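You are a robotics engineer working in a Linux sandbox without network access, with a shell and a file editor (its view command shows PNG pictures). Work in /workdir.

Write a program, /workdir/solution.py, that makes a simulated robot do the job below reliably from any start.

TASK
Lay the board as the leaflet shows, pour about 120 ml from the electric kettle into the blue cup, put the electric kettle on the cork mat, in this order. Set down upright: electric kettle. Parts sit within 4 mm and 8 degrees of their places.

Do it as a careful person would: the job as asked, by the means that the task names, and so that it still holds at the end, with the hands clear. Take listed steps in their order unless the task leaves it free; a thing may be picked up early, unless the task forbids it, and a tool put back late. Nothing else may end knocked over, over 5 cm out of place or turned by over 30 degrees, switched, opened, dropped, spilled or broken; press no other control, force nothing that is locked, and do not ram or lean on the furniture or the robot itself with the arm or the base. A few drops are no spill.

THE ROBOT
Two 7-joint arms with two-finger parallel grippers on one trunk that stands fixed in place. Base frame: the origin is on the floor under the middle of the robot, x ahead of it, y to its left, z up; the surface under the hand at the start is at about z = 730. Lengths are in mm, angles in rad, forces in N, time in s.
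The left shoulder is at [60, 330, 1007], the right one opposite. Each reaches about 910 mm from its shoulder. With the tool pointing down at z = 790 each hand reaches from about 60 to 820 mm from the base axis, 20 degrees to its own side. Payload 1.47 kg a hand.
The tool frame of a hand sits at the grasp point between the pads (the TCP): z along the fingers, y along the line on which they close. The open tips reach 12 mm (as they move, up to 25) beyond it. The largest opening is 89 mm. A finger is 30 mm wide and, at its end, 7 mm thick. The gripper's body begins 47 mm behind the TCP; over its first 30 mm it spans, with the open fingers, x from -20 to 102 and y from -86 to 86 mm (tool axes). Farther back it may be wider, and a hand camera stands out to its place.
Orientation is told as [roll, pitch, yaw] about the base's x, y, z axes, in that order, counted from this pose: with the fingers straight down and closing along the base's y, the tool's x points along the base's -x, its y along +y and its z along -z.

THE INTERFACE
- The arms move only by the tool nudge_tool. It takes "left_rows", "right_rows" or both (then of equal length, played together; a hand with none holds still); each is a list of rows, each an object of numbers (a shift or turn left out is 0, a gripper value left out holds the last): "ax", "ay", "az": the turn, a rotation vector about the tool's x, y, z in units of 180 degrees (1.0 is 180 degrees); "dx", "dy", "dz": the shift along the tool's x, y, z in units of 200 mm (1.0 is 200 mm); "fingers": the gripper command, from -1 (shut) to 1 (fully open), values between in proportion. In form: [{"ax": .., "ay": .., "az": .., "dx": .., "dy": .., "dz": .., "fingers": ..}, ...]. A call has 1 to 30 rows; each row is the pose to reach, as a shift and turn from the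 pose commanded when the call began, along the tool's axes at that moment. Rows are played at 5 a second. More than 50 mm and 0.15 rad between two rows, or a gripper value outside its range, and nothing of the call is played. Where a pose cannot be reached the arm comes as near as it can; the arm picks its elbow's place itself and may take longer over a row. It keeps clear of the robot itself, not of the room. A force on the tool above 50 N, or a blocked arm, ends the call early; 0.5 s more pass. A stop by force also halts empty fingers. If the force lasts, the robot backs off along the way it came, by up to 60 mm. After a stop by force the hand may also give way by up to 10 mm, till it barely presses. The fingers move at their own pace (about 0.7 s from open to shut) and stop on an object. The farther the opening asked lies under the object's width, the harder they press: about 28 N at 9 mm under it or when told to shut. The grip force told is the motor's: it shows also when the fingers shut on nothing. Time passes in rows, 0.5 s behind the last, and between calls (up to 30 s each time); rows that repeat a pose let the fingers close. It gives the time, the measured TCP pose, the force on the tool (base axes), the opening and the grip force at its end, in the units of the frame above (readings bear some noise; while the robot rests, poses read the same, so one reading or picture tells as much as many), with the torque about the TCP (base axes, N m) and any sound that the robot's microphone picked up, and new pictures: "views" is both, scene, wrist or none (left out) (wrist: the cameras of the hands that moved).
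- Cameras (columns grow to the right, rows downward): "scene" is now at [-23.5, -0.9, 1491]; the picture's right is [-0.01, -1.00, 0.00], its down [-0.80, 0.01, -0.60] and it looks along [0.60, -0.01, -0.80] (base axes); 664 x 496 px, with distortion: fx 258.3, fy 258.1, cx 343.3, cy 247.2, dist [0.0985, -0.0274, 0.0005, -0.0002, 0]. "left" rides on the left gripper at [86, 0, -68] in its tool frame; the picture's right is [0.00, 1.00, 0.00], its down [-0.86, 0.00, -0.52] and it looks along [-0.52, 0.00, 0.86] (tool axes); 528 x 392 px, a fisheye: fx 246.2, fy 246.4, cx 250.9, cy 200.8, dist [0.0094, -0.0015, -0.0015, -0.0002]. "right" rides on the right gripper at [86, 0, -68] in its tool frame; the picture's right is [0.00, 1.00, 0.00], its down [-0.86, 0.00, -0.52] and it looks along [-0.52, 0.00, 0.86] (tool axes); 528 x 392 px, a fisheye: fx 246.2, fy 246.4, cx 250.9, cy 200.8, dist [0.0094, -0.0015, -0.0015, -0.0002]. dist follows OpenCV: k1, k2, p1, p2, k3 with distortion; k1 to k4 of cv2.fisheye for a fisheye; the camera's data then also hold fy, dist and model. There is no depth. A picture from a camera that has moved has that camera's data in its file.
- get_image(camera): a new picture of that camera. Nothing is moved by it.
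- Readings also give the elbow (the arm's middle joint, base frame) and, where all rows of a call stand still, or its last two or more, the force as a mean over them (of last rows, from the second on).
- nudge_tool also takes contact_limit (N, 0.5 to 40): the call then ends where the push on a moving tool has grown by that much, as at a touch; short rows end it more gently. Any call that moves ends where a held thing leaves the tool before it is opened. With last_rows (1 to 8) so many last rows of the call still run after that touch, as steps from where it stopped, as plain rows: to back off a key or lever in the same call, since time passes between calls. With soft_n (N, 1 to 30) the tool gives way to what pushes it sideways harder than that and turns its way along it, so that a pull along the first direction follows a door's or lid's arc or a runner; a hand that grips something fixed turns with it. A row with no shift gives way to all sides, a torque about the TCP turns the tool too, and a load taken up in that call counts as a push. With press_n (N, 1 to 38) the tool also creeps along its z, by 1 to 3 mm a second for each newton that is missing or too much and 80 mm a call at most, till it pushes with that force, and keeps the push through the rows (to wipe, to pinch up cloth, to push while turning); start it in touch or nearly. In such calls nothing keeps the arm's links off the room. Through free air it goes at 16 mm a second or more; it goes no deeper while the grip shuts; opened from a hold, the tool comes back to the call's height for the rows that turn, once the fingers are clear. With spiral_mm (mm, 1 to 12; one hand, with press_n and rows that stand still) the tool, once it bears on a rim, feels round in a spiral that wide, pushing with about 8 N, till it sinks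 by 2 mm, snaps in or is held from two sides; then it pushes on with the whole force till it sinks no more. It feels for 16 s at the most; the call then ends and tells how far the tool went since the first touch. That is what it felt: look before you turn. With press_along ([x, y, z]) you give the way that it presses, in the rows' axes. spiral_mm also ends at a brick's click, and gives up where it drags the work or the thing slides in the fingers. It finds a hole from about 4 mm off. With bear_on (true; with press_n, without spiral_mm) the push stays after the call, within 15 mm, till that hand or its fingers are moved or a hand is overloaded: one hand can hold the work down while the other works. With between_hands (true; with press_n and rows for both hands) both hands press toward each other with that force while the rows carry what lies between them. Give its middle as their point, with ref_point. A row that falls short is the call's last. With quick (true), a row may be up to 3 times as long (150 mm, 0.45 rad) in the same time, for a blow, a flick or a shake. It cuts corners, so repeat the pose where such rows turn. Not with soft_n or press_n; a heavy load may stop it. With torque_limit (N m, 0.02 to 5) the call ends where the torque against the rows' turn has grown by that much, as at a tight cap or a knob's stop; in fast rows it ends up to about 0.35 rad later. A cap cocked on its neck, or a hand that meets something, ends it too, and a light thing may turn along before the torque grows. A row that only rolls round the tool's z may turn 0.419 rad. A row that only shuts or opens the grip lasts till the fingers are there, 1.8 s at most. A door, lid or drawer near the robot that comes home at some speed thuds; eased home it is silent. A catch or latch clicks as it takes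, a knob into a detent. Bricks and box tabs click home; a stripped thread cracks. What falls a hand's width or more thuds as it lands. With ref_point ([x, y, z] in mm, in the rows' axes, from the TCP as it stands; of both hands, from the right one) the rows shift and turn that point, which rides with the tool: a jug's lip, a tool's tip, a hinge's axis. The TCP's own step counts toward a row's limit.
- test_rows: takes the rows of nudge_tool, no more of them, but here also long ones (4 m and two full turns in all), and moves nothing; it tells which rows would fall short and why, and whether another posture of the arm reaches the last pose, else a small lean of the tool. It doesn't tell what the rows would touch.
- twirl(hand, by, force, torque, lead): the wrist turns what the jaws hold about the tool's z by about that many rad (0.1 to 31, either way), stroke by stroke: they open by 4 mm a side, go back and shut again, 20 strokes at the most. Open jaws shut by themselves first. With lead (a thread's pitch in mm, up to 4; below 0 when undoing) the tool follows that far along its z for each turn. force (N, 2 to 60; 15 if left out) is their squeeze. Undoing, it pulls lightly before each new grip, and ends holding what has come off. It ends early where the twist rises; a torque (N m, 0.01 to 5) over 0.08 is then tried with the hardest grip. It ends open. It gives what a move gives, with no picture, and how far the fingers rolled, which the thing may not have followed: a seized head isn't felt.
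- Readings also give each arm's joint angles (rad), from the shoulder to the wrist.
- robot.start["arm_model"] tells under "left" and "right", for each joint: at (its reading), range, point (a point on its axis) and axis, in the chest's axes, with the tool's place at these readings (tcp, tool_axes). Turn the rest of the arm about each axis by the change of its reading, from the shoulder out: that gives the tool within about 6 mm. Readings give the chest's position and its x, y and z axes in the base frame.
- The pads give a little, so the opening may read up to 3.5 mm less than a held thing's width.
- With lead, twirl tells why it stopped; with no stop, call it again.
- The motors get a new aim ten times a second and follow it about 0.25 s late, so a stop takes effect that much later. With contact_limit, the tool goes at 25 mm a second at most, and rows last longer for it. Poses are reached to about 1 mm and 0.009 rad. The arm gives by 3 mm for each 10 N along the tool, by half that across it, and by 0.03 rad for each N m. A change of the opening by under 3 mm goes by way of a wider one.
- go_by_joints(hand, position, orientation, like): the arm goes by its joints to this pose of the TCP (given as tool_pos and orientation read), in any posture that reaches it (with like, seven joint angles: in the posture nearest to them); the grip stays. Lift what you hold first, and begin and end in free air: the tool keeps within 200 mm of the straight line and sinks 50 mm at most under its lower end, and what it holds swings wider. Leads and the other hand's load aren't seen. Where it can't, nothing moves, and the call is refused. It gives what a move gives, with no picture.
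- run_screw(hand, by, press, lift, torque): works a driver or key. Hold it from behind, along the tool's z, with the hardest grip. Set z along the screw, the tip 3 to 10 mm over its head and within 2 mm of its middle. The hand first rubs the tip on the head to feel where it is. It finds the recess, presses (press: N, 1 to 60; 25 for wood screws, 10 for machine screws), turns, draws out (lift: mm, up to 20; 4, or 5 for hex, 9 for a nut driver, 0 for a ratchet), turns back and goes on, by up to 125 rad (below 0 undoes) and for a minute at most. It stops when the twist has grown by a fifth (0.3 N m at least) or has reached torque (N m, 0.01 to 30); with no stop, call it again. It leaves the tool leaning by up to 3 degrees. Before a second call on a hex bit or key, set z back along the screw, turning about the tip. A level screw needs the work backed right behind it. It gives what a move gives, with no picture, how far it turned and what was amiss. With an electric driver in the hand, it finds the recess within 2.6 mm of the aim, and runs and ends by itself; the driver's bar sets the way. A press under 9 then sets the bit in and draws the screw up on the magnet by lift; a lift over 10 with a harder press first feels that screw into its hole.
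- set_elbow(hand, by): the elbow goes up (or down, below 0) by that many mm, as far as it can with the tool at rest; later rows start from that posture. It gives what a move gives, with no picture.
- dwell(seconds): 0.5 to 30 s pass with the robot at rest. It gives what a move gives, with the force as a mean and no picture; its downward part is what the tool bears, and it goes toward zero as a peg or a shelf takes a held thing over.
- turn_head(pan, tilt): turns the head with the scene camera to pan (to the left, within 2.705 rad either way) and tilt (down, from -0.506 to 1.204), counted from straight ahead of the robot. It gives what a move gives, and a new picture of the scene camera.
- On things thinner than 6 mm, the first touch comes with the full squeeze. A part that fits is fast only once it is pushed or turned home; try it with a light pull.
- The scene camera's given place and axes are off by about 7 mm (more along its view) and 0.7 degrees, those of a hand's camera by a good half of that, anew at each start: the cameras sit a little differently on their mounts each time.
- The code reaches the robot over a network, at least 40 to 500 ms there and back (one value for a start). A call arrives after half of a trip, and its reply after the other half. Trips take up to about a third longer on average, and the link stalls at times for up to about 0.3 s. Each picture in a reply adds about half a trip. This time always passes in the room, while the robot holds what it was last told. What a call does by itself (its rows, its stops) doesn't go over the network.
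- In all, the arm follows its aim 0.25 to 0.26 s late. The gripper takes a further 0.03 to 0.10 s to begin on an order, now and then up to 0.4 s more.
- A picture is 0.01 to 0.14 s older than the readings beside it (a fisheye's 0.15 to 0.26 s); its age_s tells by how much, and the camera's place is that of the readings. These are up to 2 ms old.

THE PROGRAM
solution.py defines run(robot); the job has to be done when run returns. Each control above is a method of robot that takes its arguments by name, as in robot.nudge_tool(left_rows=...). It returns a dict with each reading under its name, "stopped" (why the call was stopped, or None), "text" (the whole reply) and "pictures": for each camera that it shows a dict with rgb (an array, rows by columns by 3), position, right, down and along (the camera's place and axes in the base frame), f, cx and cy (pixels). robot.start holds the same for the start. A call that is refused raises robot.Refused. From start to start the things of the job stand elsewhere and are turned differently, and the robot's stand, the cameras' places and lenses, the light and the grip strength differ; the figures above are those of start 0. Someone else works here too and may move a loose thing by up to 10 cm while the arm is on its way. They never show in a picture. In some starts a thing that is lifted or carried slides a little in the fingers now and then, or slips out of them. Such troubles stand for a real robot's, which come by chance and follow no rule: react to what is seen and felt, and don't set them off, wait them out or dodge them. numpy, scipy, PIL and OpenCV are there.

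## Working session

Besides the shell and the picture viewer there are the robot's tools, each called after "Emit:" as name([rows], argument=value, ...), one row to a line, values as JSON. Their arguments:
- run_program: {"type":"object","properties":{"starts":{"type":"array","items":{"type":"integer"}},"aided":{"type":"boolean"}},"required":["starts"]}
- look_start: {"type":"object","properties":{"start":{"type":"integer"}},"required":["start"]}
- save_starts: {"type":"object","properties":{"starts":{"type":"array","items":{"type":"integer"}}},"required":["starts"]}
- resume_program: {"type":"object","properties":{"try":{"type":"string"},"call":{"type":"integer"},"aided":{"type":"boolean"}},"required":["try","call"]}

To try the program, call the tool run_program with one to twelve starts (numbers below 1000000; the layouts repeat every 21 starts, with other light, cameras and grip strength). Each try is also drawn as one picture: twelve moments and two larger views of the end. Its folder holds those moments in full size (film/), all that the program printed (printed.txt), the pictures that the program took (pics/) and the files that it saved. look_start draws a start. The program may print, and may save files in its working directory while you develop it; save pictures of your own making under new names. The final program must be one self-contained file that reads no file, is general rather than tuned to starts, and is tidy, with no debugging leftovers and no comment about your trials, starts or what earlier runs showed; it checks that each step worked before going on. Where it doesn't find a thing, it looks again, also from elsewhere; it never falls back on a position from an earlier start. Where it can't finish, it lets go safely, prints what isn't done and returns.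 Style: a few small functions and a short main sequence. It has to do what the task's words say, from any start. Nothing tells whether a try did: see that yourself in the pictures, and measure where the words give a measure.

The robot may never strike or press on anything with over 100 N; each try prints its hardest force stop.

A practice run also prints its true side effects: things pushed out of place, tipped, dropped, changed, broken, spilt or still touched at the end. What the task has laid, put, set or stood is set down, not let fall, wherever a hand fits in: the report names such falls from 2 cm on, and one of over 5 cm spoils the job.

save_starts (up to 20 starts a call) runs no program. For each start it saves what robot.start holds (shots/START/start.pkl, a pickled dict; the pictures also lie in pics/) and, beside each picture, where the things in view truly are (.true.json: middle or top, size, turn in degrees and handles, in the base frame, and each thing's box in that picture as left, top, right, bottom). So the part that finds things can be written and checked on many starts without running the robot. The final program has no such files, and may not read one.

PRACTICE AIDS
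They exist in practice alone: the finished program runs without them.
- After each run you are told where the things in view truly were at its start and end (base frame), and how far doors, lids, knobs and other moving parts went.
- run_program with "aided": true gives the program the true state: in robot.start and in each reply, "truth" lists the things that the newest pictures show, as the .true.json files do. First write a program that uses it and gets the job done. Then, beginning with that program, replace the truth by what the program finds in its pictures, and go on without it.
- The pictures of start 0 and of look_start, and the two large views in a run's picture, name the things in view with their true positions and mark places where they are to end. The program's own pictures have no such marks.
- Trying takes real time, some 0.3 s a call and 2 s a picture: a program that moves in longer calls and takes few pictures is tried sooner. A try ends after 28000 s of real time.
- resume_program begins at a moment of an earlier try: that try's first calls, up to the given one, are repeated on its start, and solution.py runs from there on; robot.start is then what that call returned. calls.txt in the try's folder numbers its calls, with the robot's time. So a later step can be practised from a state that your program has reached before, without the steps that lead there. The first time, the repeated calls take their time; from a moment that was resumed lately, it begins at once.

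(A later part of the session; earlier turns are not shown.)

```bash
cd /workdir && ls && ls src dev runs && wc -l src/*
```

```text
__pycache__
build.sh
dev
lg.sh
mont.py
pics
runs
shots
show.py
solution.py
src
start0
dev:
base0.py
base1.py
cam.py
lay21.py
rep.py
shim.py
t.py
tune.py

runs:
003_start0
004_start15
004_start19
004_start2
004_start6
004_start7
005_start7
006_start7
007_start1
008_start7
009_start7
010_start1
011_start1
012_start0
012_start17
012_start3
012_start6
013_start4
013_start7
013_start9
014_start10
014_start2
014_start7
015_start0

src:
10_geometry.py
20_shapes.py
30_vision.py
40_arms.py
50_table.py
60_lay.py
70_kettle.py
80_pour.py
90_main.py
   99 src/10_geometry.py
  101 src/20_shapes.py
  236 src/30_vision.py
  204 src/40_arms.py
  147 src/50_table.py
  136 src/60_lay.py
   95 src/70_kettle.py
  113 src/80_pour.py
    6 src/90_main.py
 1137 total
```

```bash
cd /workdir && cat src/00* src/10_geometry.py src/20_shapes.py 2>/dev/null
```

```text
"""Lay the serving board, pour 120 ml into the blue cup, stand the kettle on the cork mat.

Things are found by fitting their shapes to edges in the pictures. The left hand lays the
board and then watches while the right hand pours. Lengths are in mm, poses are 4 x 4 matrices.
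"""
from dataclasses import dataclass, replace
from itertools import product

import cv2
import numpy as np
from numpy.linalg import inv, norm
from scipy.spatial.transform import Rotation

X, Y, Z = np.eye(3)
TABLE = 730.0
RANDOM = np.random.default_rng(0)


class Trouble(Exception):
    """A step could not be done."""


# ---------------------------------------------------------------- geometry

def pose(at=(0, 0, 0), turn=(0, 0, 0)):
    """A pose, or a stack of poses, from a position and a rotation vector."""
    at, turn = np.broadcast_arrays(np.asarray(at, float), np.asarray(turn, float))
    result = np.zeros(at.shape[:-1] + (4, 4))
    result[..., :3, :3] = Rotation.from_rotvec(turn.copy()).as_matrix()
    result[..., :3, 3], result[..., 3, 3] = at, 1
    return result


def spin(axis, degrees):
    return pose(turn=np.multiply.outer(np.radians(degrees), axis))


def about(point, turn):
    return pose(point) @ turn @ pose(-point)


def lifted(frame, height):
    return pose(Z * height) @ frame


def place(frame):
    return frame[..., :3, 3]


def turn_of(frame):
    return Rotation.from_matrix(frame[..., :3, :3]).as_rotvec()


def apply(frame, points):
    points = np.asarray(points, float)
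    shift = place(frame) if points.ndim == 1 else place(frame)[..., None, :]
    return points @ frame[..., :3, :3].swapaxes(-1, -2) + shift


def unit(vector):
    return vector / np.maximum(norm(vector, axis=-1, keepdims=True), 1e-9)


def bearing(vector):
    return np.degrees(np.arctan2(vector[1], vector[0]))


def tilt_of(frame):
    return np.degrees(np.arccos(np.clip(frame[2, 2], -1, 1)))


def wrapped(degrees, middle=0):
    return (degrees - middle + 180) % 360 + middle - 180


def apart(a, b):
    """How far two poses differ, in mm and in degrees."""
    return norm(place(a) - place(b)), np.degrees(norm(turn_of(inv(a) @ b)))


def near(a, b, mm, degrees):
    return bool(np.all(np.less(apart(a, b), (mm, degrees))))


def between(start, end, step=40, turn=0.12):
    """Evenly spaced poses that lead from start to end."""
    shift, twist = place(inv(start) @ end), turn_of(inv(start) @ end)
    count = int(max(norm(shift) / step, norm(twist) / turn)) + 1
    return [start @ pose(shift * i / count, twist * i / count) for i in range(1, count + 1)]


def ramp(value, zero, one):
    return np.clip((value - zero) / (one - zero), 0, 1)


DOWN = spin(Y, 180)
HAND_CAMERA = pose([86, 0, -68]) @ spin(Y, -31.2)


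# ---------------------------------------------------------------- the things and their shapes

def ring(radius, z, count=40):
    return apply(spin(Z, np.arange(count) * 360 / count), [radius, 0, z])


def lathe(*profile):
    return np.vstack([ring(radius, z) for radius, z in profile])


def box(xs, ys, zs):
    return np.array(list(product(xs, ys, zs)), float)


def slab(half_x, half_y, corner, heights):
    points = apply(spin(Z, 9), np.vstack([ring(corner, z, 20) for z in heights]))
    return points + np.sign(points) * [half_x - corner, half_y - corner, 0]


def tube(*nodes):
    """Convex pieces of a bar in the x-z plane; a node is x, z, half thickness, half width."""
    ball = np.vstack([ring(np.cos(a), np.sin(a), 12) for a in np.radians([-80, -40, 0, 40, 80])])
    balls = [ball[:, [0, 2, 1]] * [thick, wide, thick] + [x, 0, z] for x, z, thick, wide in nodes]
    return [np.vstack(pair) for pair in zip(balls, balls[1:])]


LEVEL, FREE = (1, 1, 0, 0, 0, 1), (1, 1, 1, 1, 1, 1)


@dataclass(eq=False)
class Thing:
    name: str
    pieces: dict             # colour -> convex point sets, the main piece first
    freedom: tuple = LEVEL   # how freely it shifts along and turns about its own axes
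    heights: tuple = (0,)    # the surfaces it may stand on, above the table
    tilts: tuple = (0,)      # how it may lean, in degrees
    alike: tuple = ()        # turns that look much the same, in degrees
    enough: float = 0.5      # the share of its outline that must be seen
    unseen: tuple = ()       # pieces that take up room but have no colour of their own

    def __post_init__(self):
        self.colour, self.main = next(iter(self.pieces.items()))
        self.middle = self.main[0].mean(axis=0)
        self.solids = [*self.main, *self.unseen]
        self.points = np.vstack(self.solids)


BOARD = Thing("serving board", {
    "brown": [slab(100, 85, 14, (1, 11)), box((-57, -13), (51, 73), (12, 40))],
    "hole": [box((-47, -23), (58, 66), (40,))]}, alike=(90, 180, 270))
TRAY = Thing("crockery board", {"grey": [slab(120, 95, 2, (0, 8))]}, alike=(90,), enough=0.4)
MAT = Thing("cork mat", {"cork": [lathe((90, 1), (90, 7))]})
STICK = Thing("drink stick", {"orange": [np.vstack([
    box((-11, 11), (-3.5, 3.5), (28, 76)), box((-11, 11), (-0.6, 0.6), (0, 105))])]},
    FREE, heights=(0, 8, 12), tilts=(0, 0, 75, 90), alike=(45, 90, 135))
SPOON = Thing("teaspoon", {"steel": [
    lathe((1, 12.5), (0.7, 4), (0.25, 0.5)) * [24, 14.3, 1] + [50.5, 0, 0],
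    *tube((-73, 1.5, 1.2, 4.8), (-50, 1.5, 1.2, 4.8), (-10, 9, 1.2, 3), (27, 13, 1.2, 2.5))]},
    (1, 1, 1, 0.1, 0.2, 1), heights=(0, 8, 12, 20), alike=(180,))
CUP_BODY = [(25, 8), (32, 19), (36, 35), (38.5, 56), (39.8, 71.5)]
CUP = Thing("blue cup", {"blue": [
    lathe(*CUP_BODY), lathe((25, 0.5), (25, 9)),
    *tube(*[(x, z, 3.6, 4.3) for x, z in
            [(38, 60), (52, 60), (62, 54), (66, 43), (62, 31), (50, 25), (33, 24)]])]},
    FREE, heights=(0, 8, 12), tilts=(0, 0, 15, 40, 85), alike=tuple(range(20, 360, 20)))
KETTLE_BODY = [(86, 14), (82, 45), (75, 80), (67, 115), (59, 150), (51, 188)]
SPOUT = np.array([-80, 0, 187])
KETTLE = Thing("kettle", {"black": [
    lathe((49, 195), (31, 201)),
    *tube((58, 187, 18, 26), (96, 187, 17.5, 20), (131, 175.5, 12.5, 19.5), (143, 158.5, 13, 18.5),
          (146, 111, 13.5, 17.5), (140.5, 74, 14, 17), (127.5, 49, 14, 17), (111, 36, 16.5, 17),
          (91, 34, 16, 17)),
    lathe((84, 0), (87, 5), (87.5, 14)),
    np.array([SPOUT + 2 * Y, SPOUT - 2 * Y, (-51, 24, 189), (-51, -24, 189)])]},
    alike=(-30, -15, 15, 30), unseen=(lathe(*KETTLE_BODY), np.linspace(SPOUT, (-67, 0, 115), 8)))

# What the leaflet shows, in its order: each part's place in the frame of the serving board.
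LEAFLET = {STICK: pose([-35, 62, 12]),
           SPOON: pose([70, 0, 12]) @ spin(Z, 90),
           CUP: pose([-35, -25, 12])}

# How much a pixel looks like a colour, from its redness, yellowness and lightness
# (logarithms, counted from those of the table).
COLOURS = {
    "brown": lambda red, yellow, light: ramp(red, 0.02, 0.16) * ramp(light, -0.35, -0.7),
    "hole": lambda red, yellow, light: ramp(light - surroundings(light, 31), -0.1, -0.7),
    "grey": lambda red, yellow, light: ramp(red, -0.1, -0.17) * ramp(red, -0.45, -0.3),
    "cork": lambda red, yellow, light: ramp(red, 0.03, 0.15) * ramp(light, -1.1, -0.6),
    "orange": lambda red, yellow, light: ramp(red, 0.1, 0.3) * ramp(red + yellow, 0.35, 0.8),
    "blue": lambda red, yellow, light: ramp(red + yellow, 0, -1.1),
    "black": lambda red, yellow, light: ramp(light, -0.45, -1.7),
    "steel": lambda red, yellow, light: np.maximum(
        ramp(yellow, -0.08, -0.22) * ramp(red, -0.19, -0.13) * ramp(red, 0.12, 0.02),
        ramp(abs(light - surroundings(light, 21)), 0.1, 0.4) * ramp(yellow, 0, -0.12)),
}


def surroundings(light, size):
    return cv2.medianBlur(np.uint8(ramp(light, -4, 1) * 255), size) / np.float32(51) - 4
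```

```bash
cd /workdir && cat src/30_vision.py
```

```text
# ---------------------------------------------------------------- seeing

class Picture:
    """A picture with its lens. mount is the correction shared by all pictures of its camera."""

    def __init__(self, data, mount, gap=None):
        self.lens, self.mount, self.maps = data, mount, {}
        self.stated = pose(data["position"])
        self.stated[:3, :3] = np.transpose([data["right"], data["down"], data["along"]])
        self.rgb = cv2.GaussianBlur(np.float32(data["rgb"]), (0, 0), 0.7)
        self.clear = self.unhidden(gap)
        red, green, blue = np.log(self.rgb + 4).transpose(2, 0, 1)
        self.tones = np.dstack([red - green, green - blue, green])
        self.tones -= self.table_tone()

    @property
    def camera(self):
        return self.stated @ self.mount

    def unhidden(self, gap):
        """1 where the picture shows the room, 0 on the hand itself and outside the lens."""
        clear = np.ones(self.rgb.shape[:2], np.float32)
        if gap is not None:
            tool = self.stated @ spin(Z, -90) @ inv(HAND_CAMERA)
            rows, columns = np.indices(clear.shape)
            clear[np.hypot(columns - self.lens["cx"], rows - self.lens["cy"]) > 255] = 0
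            clear[rows > self.lens["cy"] + 150] = 0
            finger = np.vstack([box((-16, 16), (gap / 2 - 1, gap / 2 + 10), (26 - gap ** 2 / 700,)),
                                box((-16, 18), (gap / 2 - 1, gap / 2 + 42), (-45,))])
            for side in (1, -1):
                corners = self.pixels(apply(tool, finger * [1, side, 1]))
                cv2.fillConvexPoly(clear, cv2.convexHull(np.int32(corners)), 0)
        return clear

    def table_tone(self):
        pixels = self.pixels(box(range(240, 800, 12), range(-620, 440, 12), (TABLE,)))
        tones = sample(self.tones, pixels)[sample(self.clear, pixels) > 0.9]
        wood = tones[(tones[:, 1] > 0.15) & (tones[:, 0] < 0.7 * tones[:, 1])]
        if len(wood) < 10:
            return np.float32([0.08, 0.33, 4.85])
        return np.median(wood[wood[:, 2] > np.median(wood[:, 2]) - 0.1], axis=0)

    def pixels(self, points, camera=None):
        x, y, z = np.moveaxis(apply(inv(self.camera if camera is None else camera), points), -1, 0)
        k, reach = self.lens["dist"], np.hypot(x, y) + 1e-9
        if self.lens["model"] == "fisheye":
            angle, terms = np.arctan2(reach, z), [k[3], k[2], k[1], k[0], 1]
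        else:
            angle, terms = np.minimum(reach / np.maximum(z, 1), 2), [k[4], k[1], k[0], 1]
        scale = angle * np.polyval(terms, angle ** 2) / reach
        return np.stack([x * scale * self.lens["f"] + self.lens["cx"],
                         y * scale * self.lens["fy"] + self.lens["cy"]], axis=-1)

    def map(self, colour, blur=0):
        if (colour, blur) not in self.maps:
            self.maps[colour, blur] = (
                cv2.GaussianBlur(self.map(colour), (0, 0), blur) if blur else
                np.float32(COLOURS[colour](*self.tones.transpose(2, 0, 1))) * self.clear)
        return self.maps[colour, blur]

    def shows(self, colour, points, blur=0):
        return sample(self.map(colour, blur), self.pixels(points))


def sample(image, pixels):
    grid = np.float32(pixels).reshape(len(pixels), -1, 2)
    return cv2.remap(image, grid, None, cv2.INTER_LINEAR).reshape(pixels.shape[:-1] + image.shape[2:])


def outline(pieces, eye):
    """Points on the outline of convex pieces as seen from eye, and its direction at each."""
    ahead = unit(np.vstack(pieces).mean(axis=0) - eye)
    across = unit(np.cross(ahead, [0.6, 0.79, 0.1]))

    def flat(points):
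        seen = (points - eye) @ np.transpose([across, np.cross(ahead, across), ahead])
        return np.float32(1000 * seen[:, :2] / np.maximum(seen[:, 2:], 1))

    hulls = [piece[cv2.convexHull(flat(piece), returnPoints=False)[:, 0]] for piece in pieces]
    points, directions = [], []
    for hull in hulls:
        sides = np.roll(hull, -1, axis=0) - hull
        starts = np.r_[0, np.cumsum(norm(sides, axis=1))]
        marks = np.arange(1, starts[-1], np.clip(starts[-1] / 100, 2, 6))
        side = np.searchsorted(starts, marks) - 1
        along = unit(sides[side])
        spots = hull[side] + along * (marks - starts[side])[:, None]
        free = np.ones(len(spots), bool)
        for other in (flat(other) for other in hulls if other is not hull):
            inward = unit(np.roll(other, -1, axis=0) - other) @ [[0, 1], [-1, 0]]
            free &= ((flat(spots)[:, None] - other) * inward).sum(axis=2).min(axis=1) < 0.2
        points.append(spots[free])
        directions.append(along[free])
    return np.vstack(points), np.vstack(directions)


def behind_kettle(points, eye):
    """Which points of the kettle its own mirror-like body hides."""
    rays = points[:, None] + unit(eye - points)[:, None] * np.arange(10, 240, 10)[:, None]
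    radii, heights = np.transpose(KETTLE_BODY)
    return (norm(rays[..., :2], axis=2) < np.interp(rays[..., 2], heights, radii, 0, 0)).any(axis=1)


def edges(thing, frame, picture, span):
    """For each outline point in view: the best edge within span pixels, its normal, its weight."""
    found, eye = [], apply(inv(frame), place(picture.camera))
    for colour, pieces in thing.pieces.items():
        points, along = outline(pieces, eye)
        pixels = picture.pixels(apply(frame, points))
        normals = unit(picture.pixels(apply(frame, points + along / 2)) - pixels) @ [[0, -1], [1, 0]]
        steps = np.arange(-span - 2, span + 2.01, 0.125)
        lines = pixels[:, None] + normals[:, None] * steps[:, None]
        rgb, inside = sample(picture.rgb, lines), sample(picture.map(colour), lines)
        change = ramp(inside[:, :-32] - inside[:, 32:], 0.05, 0.4)
        strength = change * norm(rgb[:, 24:-8] - rgb[:, 8:-24], axis=2)
        best = (strength * (1 - 0.3 * (steps[16:-16] / max(span, 5)) ** 2)).argmax(axis=1)
        targets = pixels + normals * steps[best + 16, None]
        weights = ramp(strength.max(axis=1), 2, 12) * (abs(steps[best + 16]) < span)
        visible = sample(picture.clear, lines).min(axis=1) > 0.9
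        if thing is KETTLE:
            visible &= ~behind_kettle(points, eye)
        found.append([item[visible] for item in (points, targets, normals, weights)])
    return [np.concatenate(items) for items in zip(*found)]


def misses(frame, picture, found, camera=None):
    points, targets, normals, _ = found
    return ((picture.pixels(apply(frame, points), camera) - targets) * normals).sum(axis=1)


def agreement(thing, frame, picture):
    """The share of the thing's outline that lies on a matching edge of the picture."""
    found = edges(thing, frame, picture, 3)
    return (found[3] * ramp(abs(misses(frame, picture, found)), 2.5, 1)).sum() / max(len(found[3]), 30)


def refine(thing, frame, pictures, spans=(8, 5, 3, 2), freedom=None, pivot=np.eye(4), calibrate=False):
    """Fit a pose, moved about pivot, to the pictures; with calibrate, also their camera's mount."""
    def moved(change):
        return frame @ pivot @ pose(change[:3], change[3:6]) @ inv(pivot)

    def errors(change):
        return np.concatenate([
            misses(moved(change), picture, seen, picture.camera @ pose(change[6:9], change[9:]))
            for picture, seen in zip(pictures, found)])

    loose = np.multiply(thing.freedom if freedom is None else freedom, [4, 4, 4, 0.1, 0.1, 0.1])
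    loose = np.r_[loose, np.multiply([2, 2, 2, 0.005, 0.005, 0.005], calibrate)]
    ways = np.diag(loose)[loose > 0]
    for span in spans:
        found = [edges(thing, frame, picture, span) for picture in pictures]
        error, amounts = errors(np.zeros(12)), np.zeros(len(ways))
        slopes = np.transpose([(errors(way / 100) - error) * 100 for way in ways])
        for scale in np.geomspace(span, span / 4, 6):
            weights = np.concatenate([seen[3] for seen in found])
            weighted = slopes.T * weights / (1 + ((error + slopes @ amounts) / scale) ** 2)
            amounts = -np.linalg.solve(weighted @ slopes + np.eye(len(ways)), weighted @ error)
        change = amounts @ ways
        frame = moved(change)
        pictures[0].mount[:] = pictures[0].mount @ pose(change[6:9], change[9:])
    return frame, np.mean([agreement(thing, frame, picture) for picture in pictures])


def settle(thing, frame, pictures, spans=(8, 5, 3, 2)):
    """Refine a pose, preferring one that stands level on a surface if that fits as well."""
    fits = [refine(thing, frame, pictures, spans)]
    frame = fits[0][0]
    if thing.freedom != LEVEL and frame[2, 2] > 0.985:
        middle = apply(frame, thing.middle * Z)
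        for height in thing.heights:
            level = pose([*middle[:2], TABLE + height]) @ spin(Z, bearing(frame[:3, 0]))
            fits.append(refine(thing, level, pictures, (4, 3, 2), LEVEL))
    return max(fits, key=lambda fit: fit[1] - 0.05 * (fit is fits[0]))


def resting(thing, frames):
    """The poses, raised or lowered to a height at which the thing can rest."""
    lowest = place(frames)[:, 2] - TABLE
    if any(thing.tilts):
        lowest = apply(frames, np.vstack(thing.main[:2]))[..., 2].min(axis=1) - TABLE
    frames[:, 2, 3] += np.clip(lowest, min(thing.heights), max(thing.heights)) - lowest
    return frames


def guesses(thing, pictures, spot, radius):
    """Random ways for the thing to rest near spot, its main piece where its colour shows."""
    turns = (spin(Z, RANDOM.uniform(0, 360, 1000)) @ spin(X, RANDOM.choice(thing.tilts, 1000))
             @ spin(Z, RANDOM.uniform(0, 360, 1000) * (thing is CUP)))
    frames = np.tile(resting(thing, turns), (30, 1, 1))
    frames[:, :2, 3] += spot[:2] + RANDOM.uniform(-radius, radius, (len(frames), 2))
    frames[:, 2, 3] += RANDOM.choice(thing.heights, len(frames))
    middles = apply(frames, thing.middle)
    odds = np.prod([0.01 + picture.shows(thing.colour, middles, 4) ** 3 for picture in pictures], axis=0)
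    odds = np.float64(odds) * (abs(middles[:, 0] - 520) < 360) * (abs(middles[:, 1] + 50) < 620) + 1e-12
    return frames[RANDOM.choice(len(frames), 2000, replace=False, p=odds / odds.sum())]


def skin(thing, count=120):
    """Pairs of points just inside and outside the thing, where its outlines run."""
    pairs = []
    for eye in 2000 * unit(RANDOM.normal([0, 0, 1], 1, (30, 3))):
        points, along = outline(thing.main, eye)
        outward = unit(np.cross(along, points - eye))
        pairs.extend(zip(points - 2 * outward, points + 8 * outward))
    return RANDOM.choice(pairs, count, replace=False).swapaxes(0, 1)


def search(thing, pictures, spot, radius):
    """The pose near spot that explains the pictures best, and how well it does."""
    inside, outside = skin(thing)
    middle = pose(thing.middle)

    def score(frames, blur):
        inner, outer = apply(frames, inside), apply(frames, outside)
        return sum(picture.shows(thing.colour, inner, blur) - 0.8 * picture.shows(thing.colour, outer, blur)
                   for picture in pictures).mean(axis=1)

    frames = guesses(thing, pictures, spot, radius)
    frames = frames[np.argsort(-score(frames, 4))[:40]]
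    for size in np.geomspace(1.5, 0.1, 26):
        steps = RANDOM.normal(0, size, (400, 6)) * [8, 8, 8, 0.2, 0.2, 0.5] * thing.freedom
        steps[:40] = 0
        steps[np.tile(frames[:, 2, 2] > 0.99999, 10), 3:5] = 0
        tried = np.tile(frames, (10, 1, 1)) @ middle @ pose(steps[:, :3], steps[:, 3:]) @ inv(middle)
        scores = score(resting(thing, tried), 3 if size > 0.5 else 1).reshape(10, 40)
        frames = tried.reshape(10, 40, 4, 4)[scores.argmax(axis=0), np.arange(40)]
    distinct = []
    for frame in frames[np.argsort(-scores.max(axis=0))]:
        if not any(near(frame, other, 15, 20) for other in distinct):
            distinct.append(frame)
    fits = [refine(thing, frame, pictures) for frame in distinct[:5]]
    frame = max(fits, key=lambda fit: fit[1])[0]
    fits += [refine(thing, frame @ spin(Z, turn), pictures) for turn in thing.alike]
    return settle(thing, max(fits, key=lambda fit: fit[1])[0], pictures, (3, 2))
```

```bash
cd /workdir && cat src/40_arms.py src/50_table.py
```

```text
# ---------------------------------------------------------------- the arms

OPEN = 89.0


def hand_points(gap):
    """Points on the fingers, the gripper's body, the camera and the wrist, in the tool frame."""
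    reach = [(0, 25 - gap ** 2 / 700), (8, 25 - gap ** 2 / 700), (25, -18), (42, -47)]
    finger = np.vstack([box((-15, 0, 15), (gap / 2 + out,), (z,)) for out, z in reach])
    return np.vstack([finger, finger * [1, -1, 1], box((-20, 0, 20), range(-60, 61, 20), (-47,)),
                      box((42, 62, 82, 102), (-16, 0, 16), (-47, -85)),
                      *[ring(48, z, 12) for z in range(-110, -300, -45)]])


def view(spot, distance, yaw, lean):
    """The tool pose from which the hand's camera sees spot, looking along yaw, lean off vertical."""
    camera = pose(spot) @ spin(Z, yaw) @ spin(Y, -lean) @ DOWN @ pose(-Z * distance)
    return camera @ spin(Y, -12) @ inv(HAND_CAMERA)


def sweep(start, end, long_way=False, count=9):
    """Poses from start to end that turn about the vertical the short or the long way round."""
    twist = Rotation.from_matrix((end @ inv(start))[:3, :3]).as_quat()
    yaw = wrapped(2 * bearing(twist[[3, 2]]))
    yaw -= long_way * np.copysign(360, yaw)
    share = np.linspace(0, 1, count)
    rest = turn_of(inv(start) @ spin(Z, -yaw) @ end)
    path = spin(Z, share * yaw) @ start @ pose(turn=np.outer(share, rest))
    path[:, :3, 3] = place(start) + np.outer(share, place(end) - place(start))
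    return path


@dataclass
class Grasp:
    thing: Thing
    hold: np.ndarray    # the tool in the frame of the thing
    width: float        # of the thing between the pads
    gap: float          # the opening with which the fingers come and go
    dislike: float = 0
    play: float = 4.5   # how far the opening may differ from the width while the thing is held


class Linkage:
    """The joints of one arm: tells which paths it can follow, and in what posture."""

    def __init__(self, model, chest):
        self.rest = np.array(model["at"])
        self.low, self.high = np.transpose(model["range"])
        self.points, self.axes = np.add(model["point"], chest), unit(np.array(model["axis"]))
        self.tool = pose(np.add(model["tcp"], chest), turn_of(np.transpose(model["tool_axes"])))

    def forward(self, joints):
        frames, points, axes = pose(np.zeros((len(joints), 3))), [], []
        for point, axis, angles in zip(self.points, self.axes, (joints - self.rest).T):
            points.append(apply(frames, point))
            axes.append(frames[:, :3, :3] @ axis)
            frames = frames @ pose(point, np.outer(angles, axis)) @ pose(-point)
        return frames @ self.tool, np.stack(points, axis=1), np.stack(axes, axis=1)

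    def solve(self, goals, joints, rounds):
        """Joint angles that bring the tool near the goals, and how awkward they are."""
        for ease in np.linspace(0.2, 0, rounds):
            tools, points, axes = self.forward(joints)
            error = np.hstack([(place(goals) - place(tools)) / 300, turn_of(goals @ inv(tools))])
            slopes = np.dstack([np.cross(axes, place(tools)[:, None] - points) / 300, axes])
            damped = slopes.swapaxes(1, 2) @ slopes + 1e-3 * np.eye(6)
            step = ease * (ramp(joints - self.low, 0.5, 0) - ramp(self.high - joints, 0.5, 0))[..., None]
            step = (step + slopes @ np.linalg.solve(damped, error[..., None] - slopes.swapaxes(1, 2) @ step))[..., 0]
            step /= np.maximum(1, 2 * abs(step).max(axis=1, keepdims=True))
            joints = joints + step
        cramped = np.maximum(0, 1 - np.minimum(joints - self.low, self.high - joints) / 0.5) ** 2
        span = norm(points[:, 4] - points[:, 0], axis=1)
        stretched = ramp(span, 600, 650) ** 2 + 2 * ramp(span, 350, 150) ** 2
        sagging = ramp(points[:, 3, 2], 1150, 850) ** 2 + ramp(points[:, 4, 2], 900, 800) ** 2
        return joints, 1000 * norm(error, axis=1) + 8 * (2 * cramped.sum(axis=1) + stretched + 2 * sagging)

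    def rate(self, paths, now, postures=14):
        """For each path: how awkward it is in the best posture, and that posture at its start."""
        spread = [0.8, 0.4, 0.8, 0.4, 1, 0.5, 2]
        seeds = [now, *RANDOM.normal([*self.rest[:6], 0], spread, (postures - 1, 7))]
        goals = np.repeat(np.swapaxes(paths, 0, 1), postures, axis=1)
        first, costs = self.solve(goals[0], np.tile(seeds, (len(paths), 1)), 25)
        joints = first
        for goal in goals[1:]:
            joints, cost = self.solve(goal, joints, 7)
            costs = np.maximum(costs, cost)
        costs = costs + (first - now) ** 2 @ [0.1, 0.1, 0.1, 0.1, 0.1, 0.1, 0.005]
        best = costs.reshape(-1, postures).argmin(axis=1) + postures * np.arange(len(paths))
        return costs[best], first[best]


class Arm:
    FREE_AIR = {"left": 950, "right": 1030}
    TOO_AWKWARD = 12

    def __init__(self, robot, side):
        self.robot, self.side, self.reply = robot, side, robot.start
        self.linkage = Linkage(robot.start["arm_model"][side], robot.start["chest position"])
        self.mount, self.grasp = np.eye(4), None
        self.aside = pose([330, 480 if side == "left" else -480, 1150]) @ DOWN

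    def read(self, name):
        return np.array(self.reply[f"{self.side}_{name}"], float)

    @property
    def tool(self):
        turn = Rotation.from_euler("xyz", self.read("orientation")).as_rotvec()
        return pose(self.read("tool_pos"), turn) @ DOWN

    @property
    def gap(self):
        return float(self.read("finger_gap"))

    @property
    def holding(self):
        return self.grasp is not None and abs(self.gap - self.grasp.width) < self.grasp.play

    @property
    def load(self):
        """The pose of the thing in the hand."""
        return self.tool @ inv(self.grasp.hold)

    def look(self):
        data = self.robot.get_image(camera=self.side)["pictures"][self.side]
        return Picture(data, self.mount, self.gap)

    def rows(self, path, gap=None):
        """As many of a path's poses as go into one call, as its rows."""
        rows = []
        for step in inv(self.tool) @ path[:30]:
            values = np.r_[place(step) / 200, turn_of(step) / np.pi].tolist()
            rows.append(dict(zip(("dx", "dy", "dz", "ax", "ay", "az"), values)))
            if gap is not None:
                rows[-1]["fingers"] = min(2 * gap / OPEN - 1, 1)
            if norm(values[3:]) > 0.8:
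                break
        return rows

    def reaches(self, path):
        return "every row is in reach" in self.robot.test_rows(**{f"{self.side}_rows": self.rows(path)})["text"]

    def follow(self, path, gap=None, **options):
        """Play the poses of a path. False if the arm was stopped or fell short."""
        path = list(path)
        while path:
            path[:1] = between(self.tool, path[0], 48, 0.145)
            rows = self.rows(path, gap)
            self.reply = self.robot.nudge_tool(**{f"{self.side}_rows": rows}, **options)
            if self.reply["stopped"] or not near(self.tool, path[len(rows) - 1], 25, 4):
                return False
            path = path[len(rows):]
        return True

    def move(self, goal, step=35, turn=0.12, **options):
        return self.follow(between(self.tool, goal, step, turn), **options)

    def move_exactly(self, goal, step=12):
        """Move, then take out what is left of the error. False if the goal was not reached."""
        for _ in range(3):
            if not near(self.tool, goal, 0.8, 0.6) and not self.move(goal, step, 0.06):
                return False
        return near(self.tool, goal, 2.5, 1.5)

    def grip(self, gap):
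        self.follow([self.tool] * 4, gap)

    def let_go(self):
        self.grip(self.grasp.gap)
        self.grasp = None
        self.move(self.tool @ pose(-Z * 75), 10)

    def rate(self, paths, postures=14):
        return self.linkage.rate(np.array(paths), self.read("joint angles"), postures)

    def travel(self, goal, posture=None):
        """Take the empty hand up into free air, over to the goal and down to it."""
        def above(frame):
            return lifted(frame, max(0, self.FREE_AIR[self.side] - frame[2, 3]))

        if not near(self.tool, above(self.tool), 5, 1):
            self.move(above(self.tool))
        if posture is None:
            posture = self.rate([[goal]])[1][0]
        orientation = Rotation.from_matrix((goal @ DOWN)[:3, :3]).as_euler("xyz")
        try:
            self.reply = self.robot.go_by_joints(hand=self.side, position=place(above(goal)).tolist(),
                                                 orientation=orientation.tolist(), like=posture.tolist())
        except self.robot.Refused:
            self.follow(self.smooth(self.way_round(above(goal)), 35, 0.12))
        if not near(self.tool, goal, 5, 2):
            self.move(goal)

    def way_round(self, goal):
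        """The sweep to the goal that suits the wrist's range."""
        costs, _ = self.rate([sweep(self.tool, goal, long_way) for long_way in (False, True)], postures=1)
        return sweep(self.tool, goal, costs[1] + 1 < costs[0], count=41)

    def smooth(self, path, step, turn):
        """The path from here on, in rows of even length."""
        path = [self.tool, *path]
        fine = [frame for a, b in zip(path, path[1:]) for frame in between(a, b, step / 6, turn / 6)]
        return fine[::-6][::-1]


# ---------------------------------------------------------------- what stands where

class Table:
    """What is known about the things on the table, and the means to look at them."""
    CELL, CORNER, SIZE = 5, np.array([0, -900]), (240, 360)

    def __init__(self, robot):
        self.robot, self.at, self.mount = robot, {}, np.eye(4)
        self.left, self.right = Arm(robot, "left"), Arm(robot, "right")
        self.others = np.zeros(self.SIZE, np.float32)

    def look(self):
        return Picture(self.robot.get_image(camera="scene")["pictures"]["scene"], self.mount)

    def survey(self, *things):
        """Find the things roughly with the head's camera, the hands out of its way."""
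        for arm in (self.left, self.right):
            if not (arm.holding or near(arm.tool, arm.aside, 30, 181)):
                arm.travel(arm.aside)
        missing = list(things)
        for pan in (0, 0.3, -0.3):
            picture = Picture(self.robot.turn_head(pan=pan, tilt=0.95)["pictures"]["scene"], self.mount)
            for thing in list(missing):
                frame, quality = search(thing, [picture], np.array([520, -50]), 620)
                if quality > thing.enough:
                    self.at[thing] = frame
                    missing.remove(thing)
            if not missing:
                return picture
        raise Trouble(f"cannot find the {missing[0].name}")

    def map_others(self, picture):
        """Take whatever else covers the far part of the table as an obstacle, the wider the taller."""
        spots = np.dstack([*np.indices(self.SIZE) * self.CELL, np.full(self.SIZE, TABLE)])
        spots[..., :2] += self.CORNER
        red, yellow, _ = picture.tones.transpose(2, 0, 1)
        known = np.zeros_like(picture.clear)
        for thing, frame in self.at.items():
            corners = np.int32(picture.pixels(apply(frame, thing.points)))
            cv2.fillConvexPoly(known, cv2.convexHull(corners), 1)
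        free = np.maximum(cv2.dilate(known, np.ones((7, 7))), (yellow > -0.12) & (abs(red) < 0.08))
        free = np.uint8(sample(free, picture.pixels(spots)) > 0.5)
        free = cv2.morphologyEx(cv2.medianBlur(free, 5), cv2.MORPH_OPEN, np.ones((5, 5)))
        _, labels = cv2.connectedComponents(free)
        top = labels == labels[tuple(self.cells(place(self.at[BOARD])))]
        ahead, leftward = spots[..., 0], spots[..., 1]
        covered = ~top & (ahead > 500) & (leftward > -650) & (leftward < leftward[top].max() - 30)
        depth = self.CELL * cv2.distanceTransform(np.uint8(covered), cv2.DIST_L2, 3)
        self.others = np.float32(covered * np.clip(1.4 * depth, 75, 280))
        far_edge = np.median((ahead * top).max(axis=0)[abs(leftward[0] + 300) < 400])
        self.others[ahead > far_edge] = 1000

    def cells(self, points):
        return np.clip(np.int32((points[..., :2] - self.CORNER) / self.CELL + 0.5), 0, np.subtract(self.SIZE, 1))

    def relief(self, without=(), margin=8):
        """The height of all that stands on the table, each thing widened by margin."""
        heights = self.others + np.float32(TABLE)
        for thing in self.at.keys() - set(without):
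            for piece in (apply(self.at[thing], solid) for solid in thing.solids):
                corners = cv2.convexHull(self.cells(piece)[:, ::-1].copy())
                heights = np.maximum(heights, cv2.fillConvexPoly(heights * 0, corners, piece[:, 2].max()))
        width = 2 * round(margin / self.CELL) + 1
        return cv2.dilate(heights, cv2.getStructuringElement(cv2.MORPH_ELLIPSE, (width, width)))

    def headroom(self, relief, frames, points):
        """For each frame: how far the lowest of the points that ride with it stays above the relief."""
        spots = apply(np.asarray(frames), points)
        cells = self.cells(spots)
        return (spots[..., 2] - relief[cells[..., 0], cells[..., 1]]).min(axis=-1)

    def circle(self, arm, spot, yaws, lean=35, distance=230):
        """Pictures of a spot from several sides."""
        relief, hand, poses = self.relief(margin=50), hand_points(OPEN), []
        for yaw in yaws:
            options = [view(spot, distance + extra, yaw, lean) for extra in range(0, 200, 15)]
            poses.append(options[np.argmax(np.minimum(self.headroom(relief, options, hand), 25))])
        arm.travel(poses[0], arm.rate([poses])[1][0])
        if arm.gap < OPEN - 5:
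            arm.grip(OPEN)
        pictures = [arm.look()]
        for frame in poses[1:]:
            path = arm.way_round(frame)
            path[:, 2, 3] += np.maximum(0, 15 - self.headroom(relief, path, hand))
            arm.follow(arm.smooth(path, 35, 0.14))
            pictures.append(arm.look())
        return pictures

    def find(self, thing, spots=()):
        """Look closely for a thing: where it was last seen, at the spots, then wherever it may be."""
        def places():
            if thing in self.at:
                yield apply(self.at[thing], thing.points.mean(axis=0))
            yield from spots
            if thing in (STICK, SPOON):
                self.survey(BOARD, TRAY)
                for share, ahead in product((0, 0.5, 1), (0, -110, 110)):
                    yield place(self.at[TRAY]) * (1 - share) + place(self.at[BOARD]) * share + [ahead, 0, 30]
            else:
                self.survey(thing)
                yield apply(self.at[thing], thing.points.mean(axis=0))

        for spot in places():
            for _ in range(2):
                if thing is KETTLE:
                    pictures = self.circle(self.right, spot, (-65, -30, 5), 50, 370)
                else:
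                    pictures = self.circle(self.left, spot, (10, 100, 190))
                frame, quality = search(thing, pictures, spot, 170)
                aimed, spot = spot, apply(frame, thing.points.mean(axis=0))
                if norm((spot - aimed)[:2]) < 70 or quality < 0.7 * thing.enough:
                    break
            if quality > thing.enough:
                self.at[thing] = frame
                return pictures
        raise Trouble(f"cannot find the {thing.name}")

    def calibrate(self):
        """Learn how the left camera sits on its mount from the board, seen from four sides."""
        for _ in range(3):
            pictures = self.circle(self.left, place(self.at[BOARD]), (10, 100, 190, 270), 12, 250)
            frame, _ = search(BOARD, pictures[-1:], place(self.at[BOARD]), 150)
            self.at[BOARD], _ = refine(BOARD, frame, pictures, (12, 8, 5, 3, 2, 2), calibrate=True)
            if min(agreement(BOARD, self.at[BOARD], picture) for picture in pictures) > 0.7:
                return
            self.left.mount[:], self.at[BOARD] = np.eye(4), frame
        raise Trouble("cannot make out the serving board")

    def track(self, thing, picture):
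        """Update the board, with the parts on it, or the mat. True if it is still where it was."""
        before = self.at[thing]
        frame, quality = refine(thing, before, [picture], (8, 5, 3, 2))
        if quality < 0.4:
            frame, quality = max((frame, quality + 0.1), search(thing, [picture], place(before), 130),
                                 key=lambda fit: fit[1])
            if thing is BOARD and frame[:3, 0] @ before[:3, 0] < 0:
                frame, quality = refine(thing, frame @ spin(Z, 180), [picture])
        if quality < 0.35:
            self.survey(thing)
            frame = before if near(self.at[thing], before, 25, 181) else self.at[thing]
        for part, seat in LEAFLET.items():
            if thing is BOARD and part in self.at and near(self.at[part], before @ seat, 30, 181):
                self.at[part] = frame @ inv(before) @ self.at[part]
        self.at[thing] = frame
        return near(frame, before, 15, 181)
```

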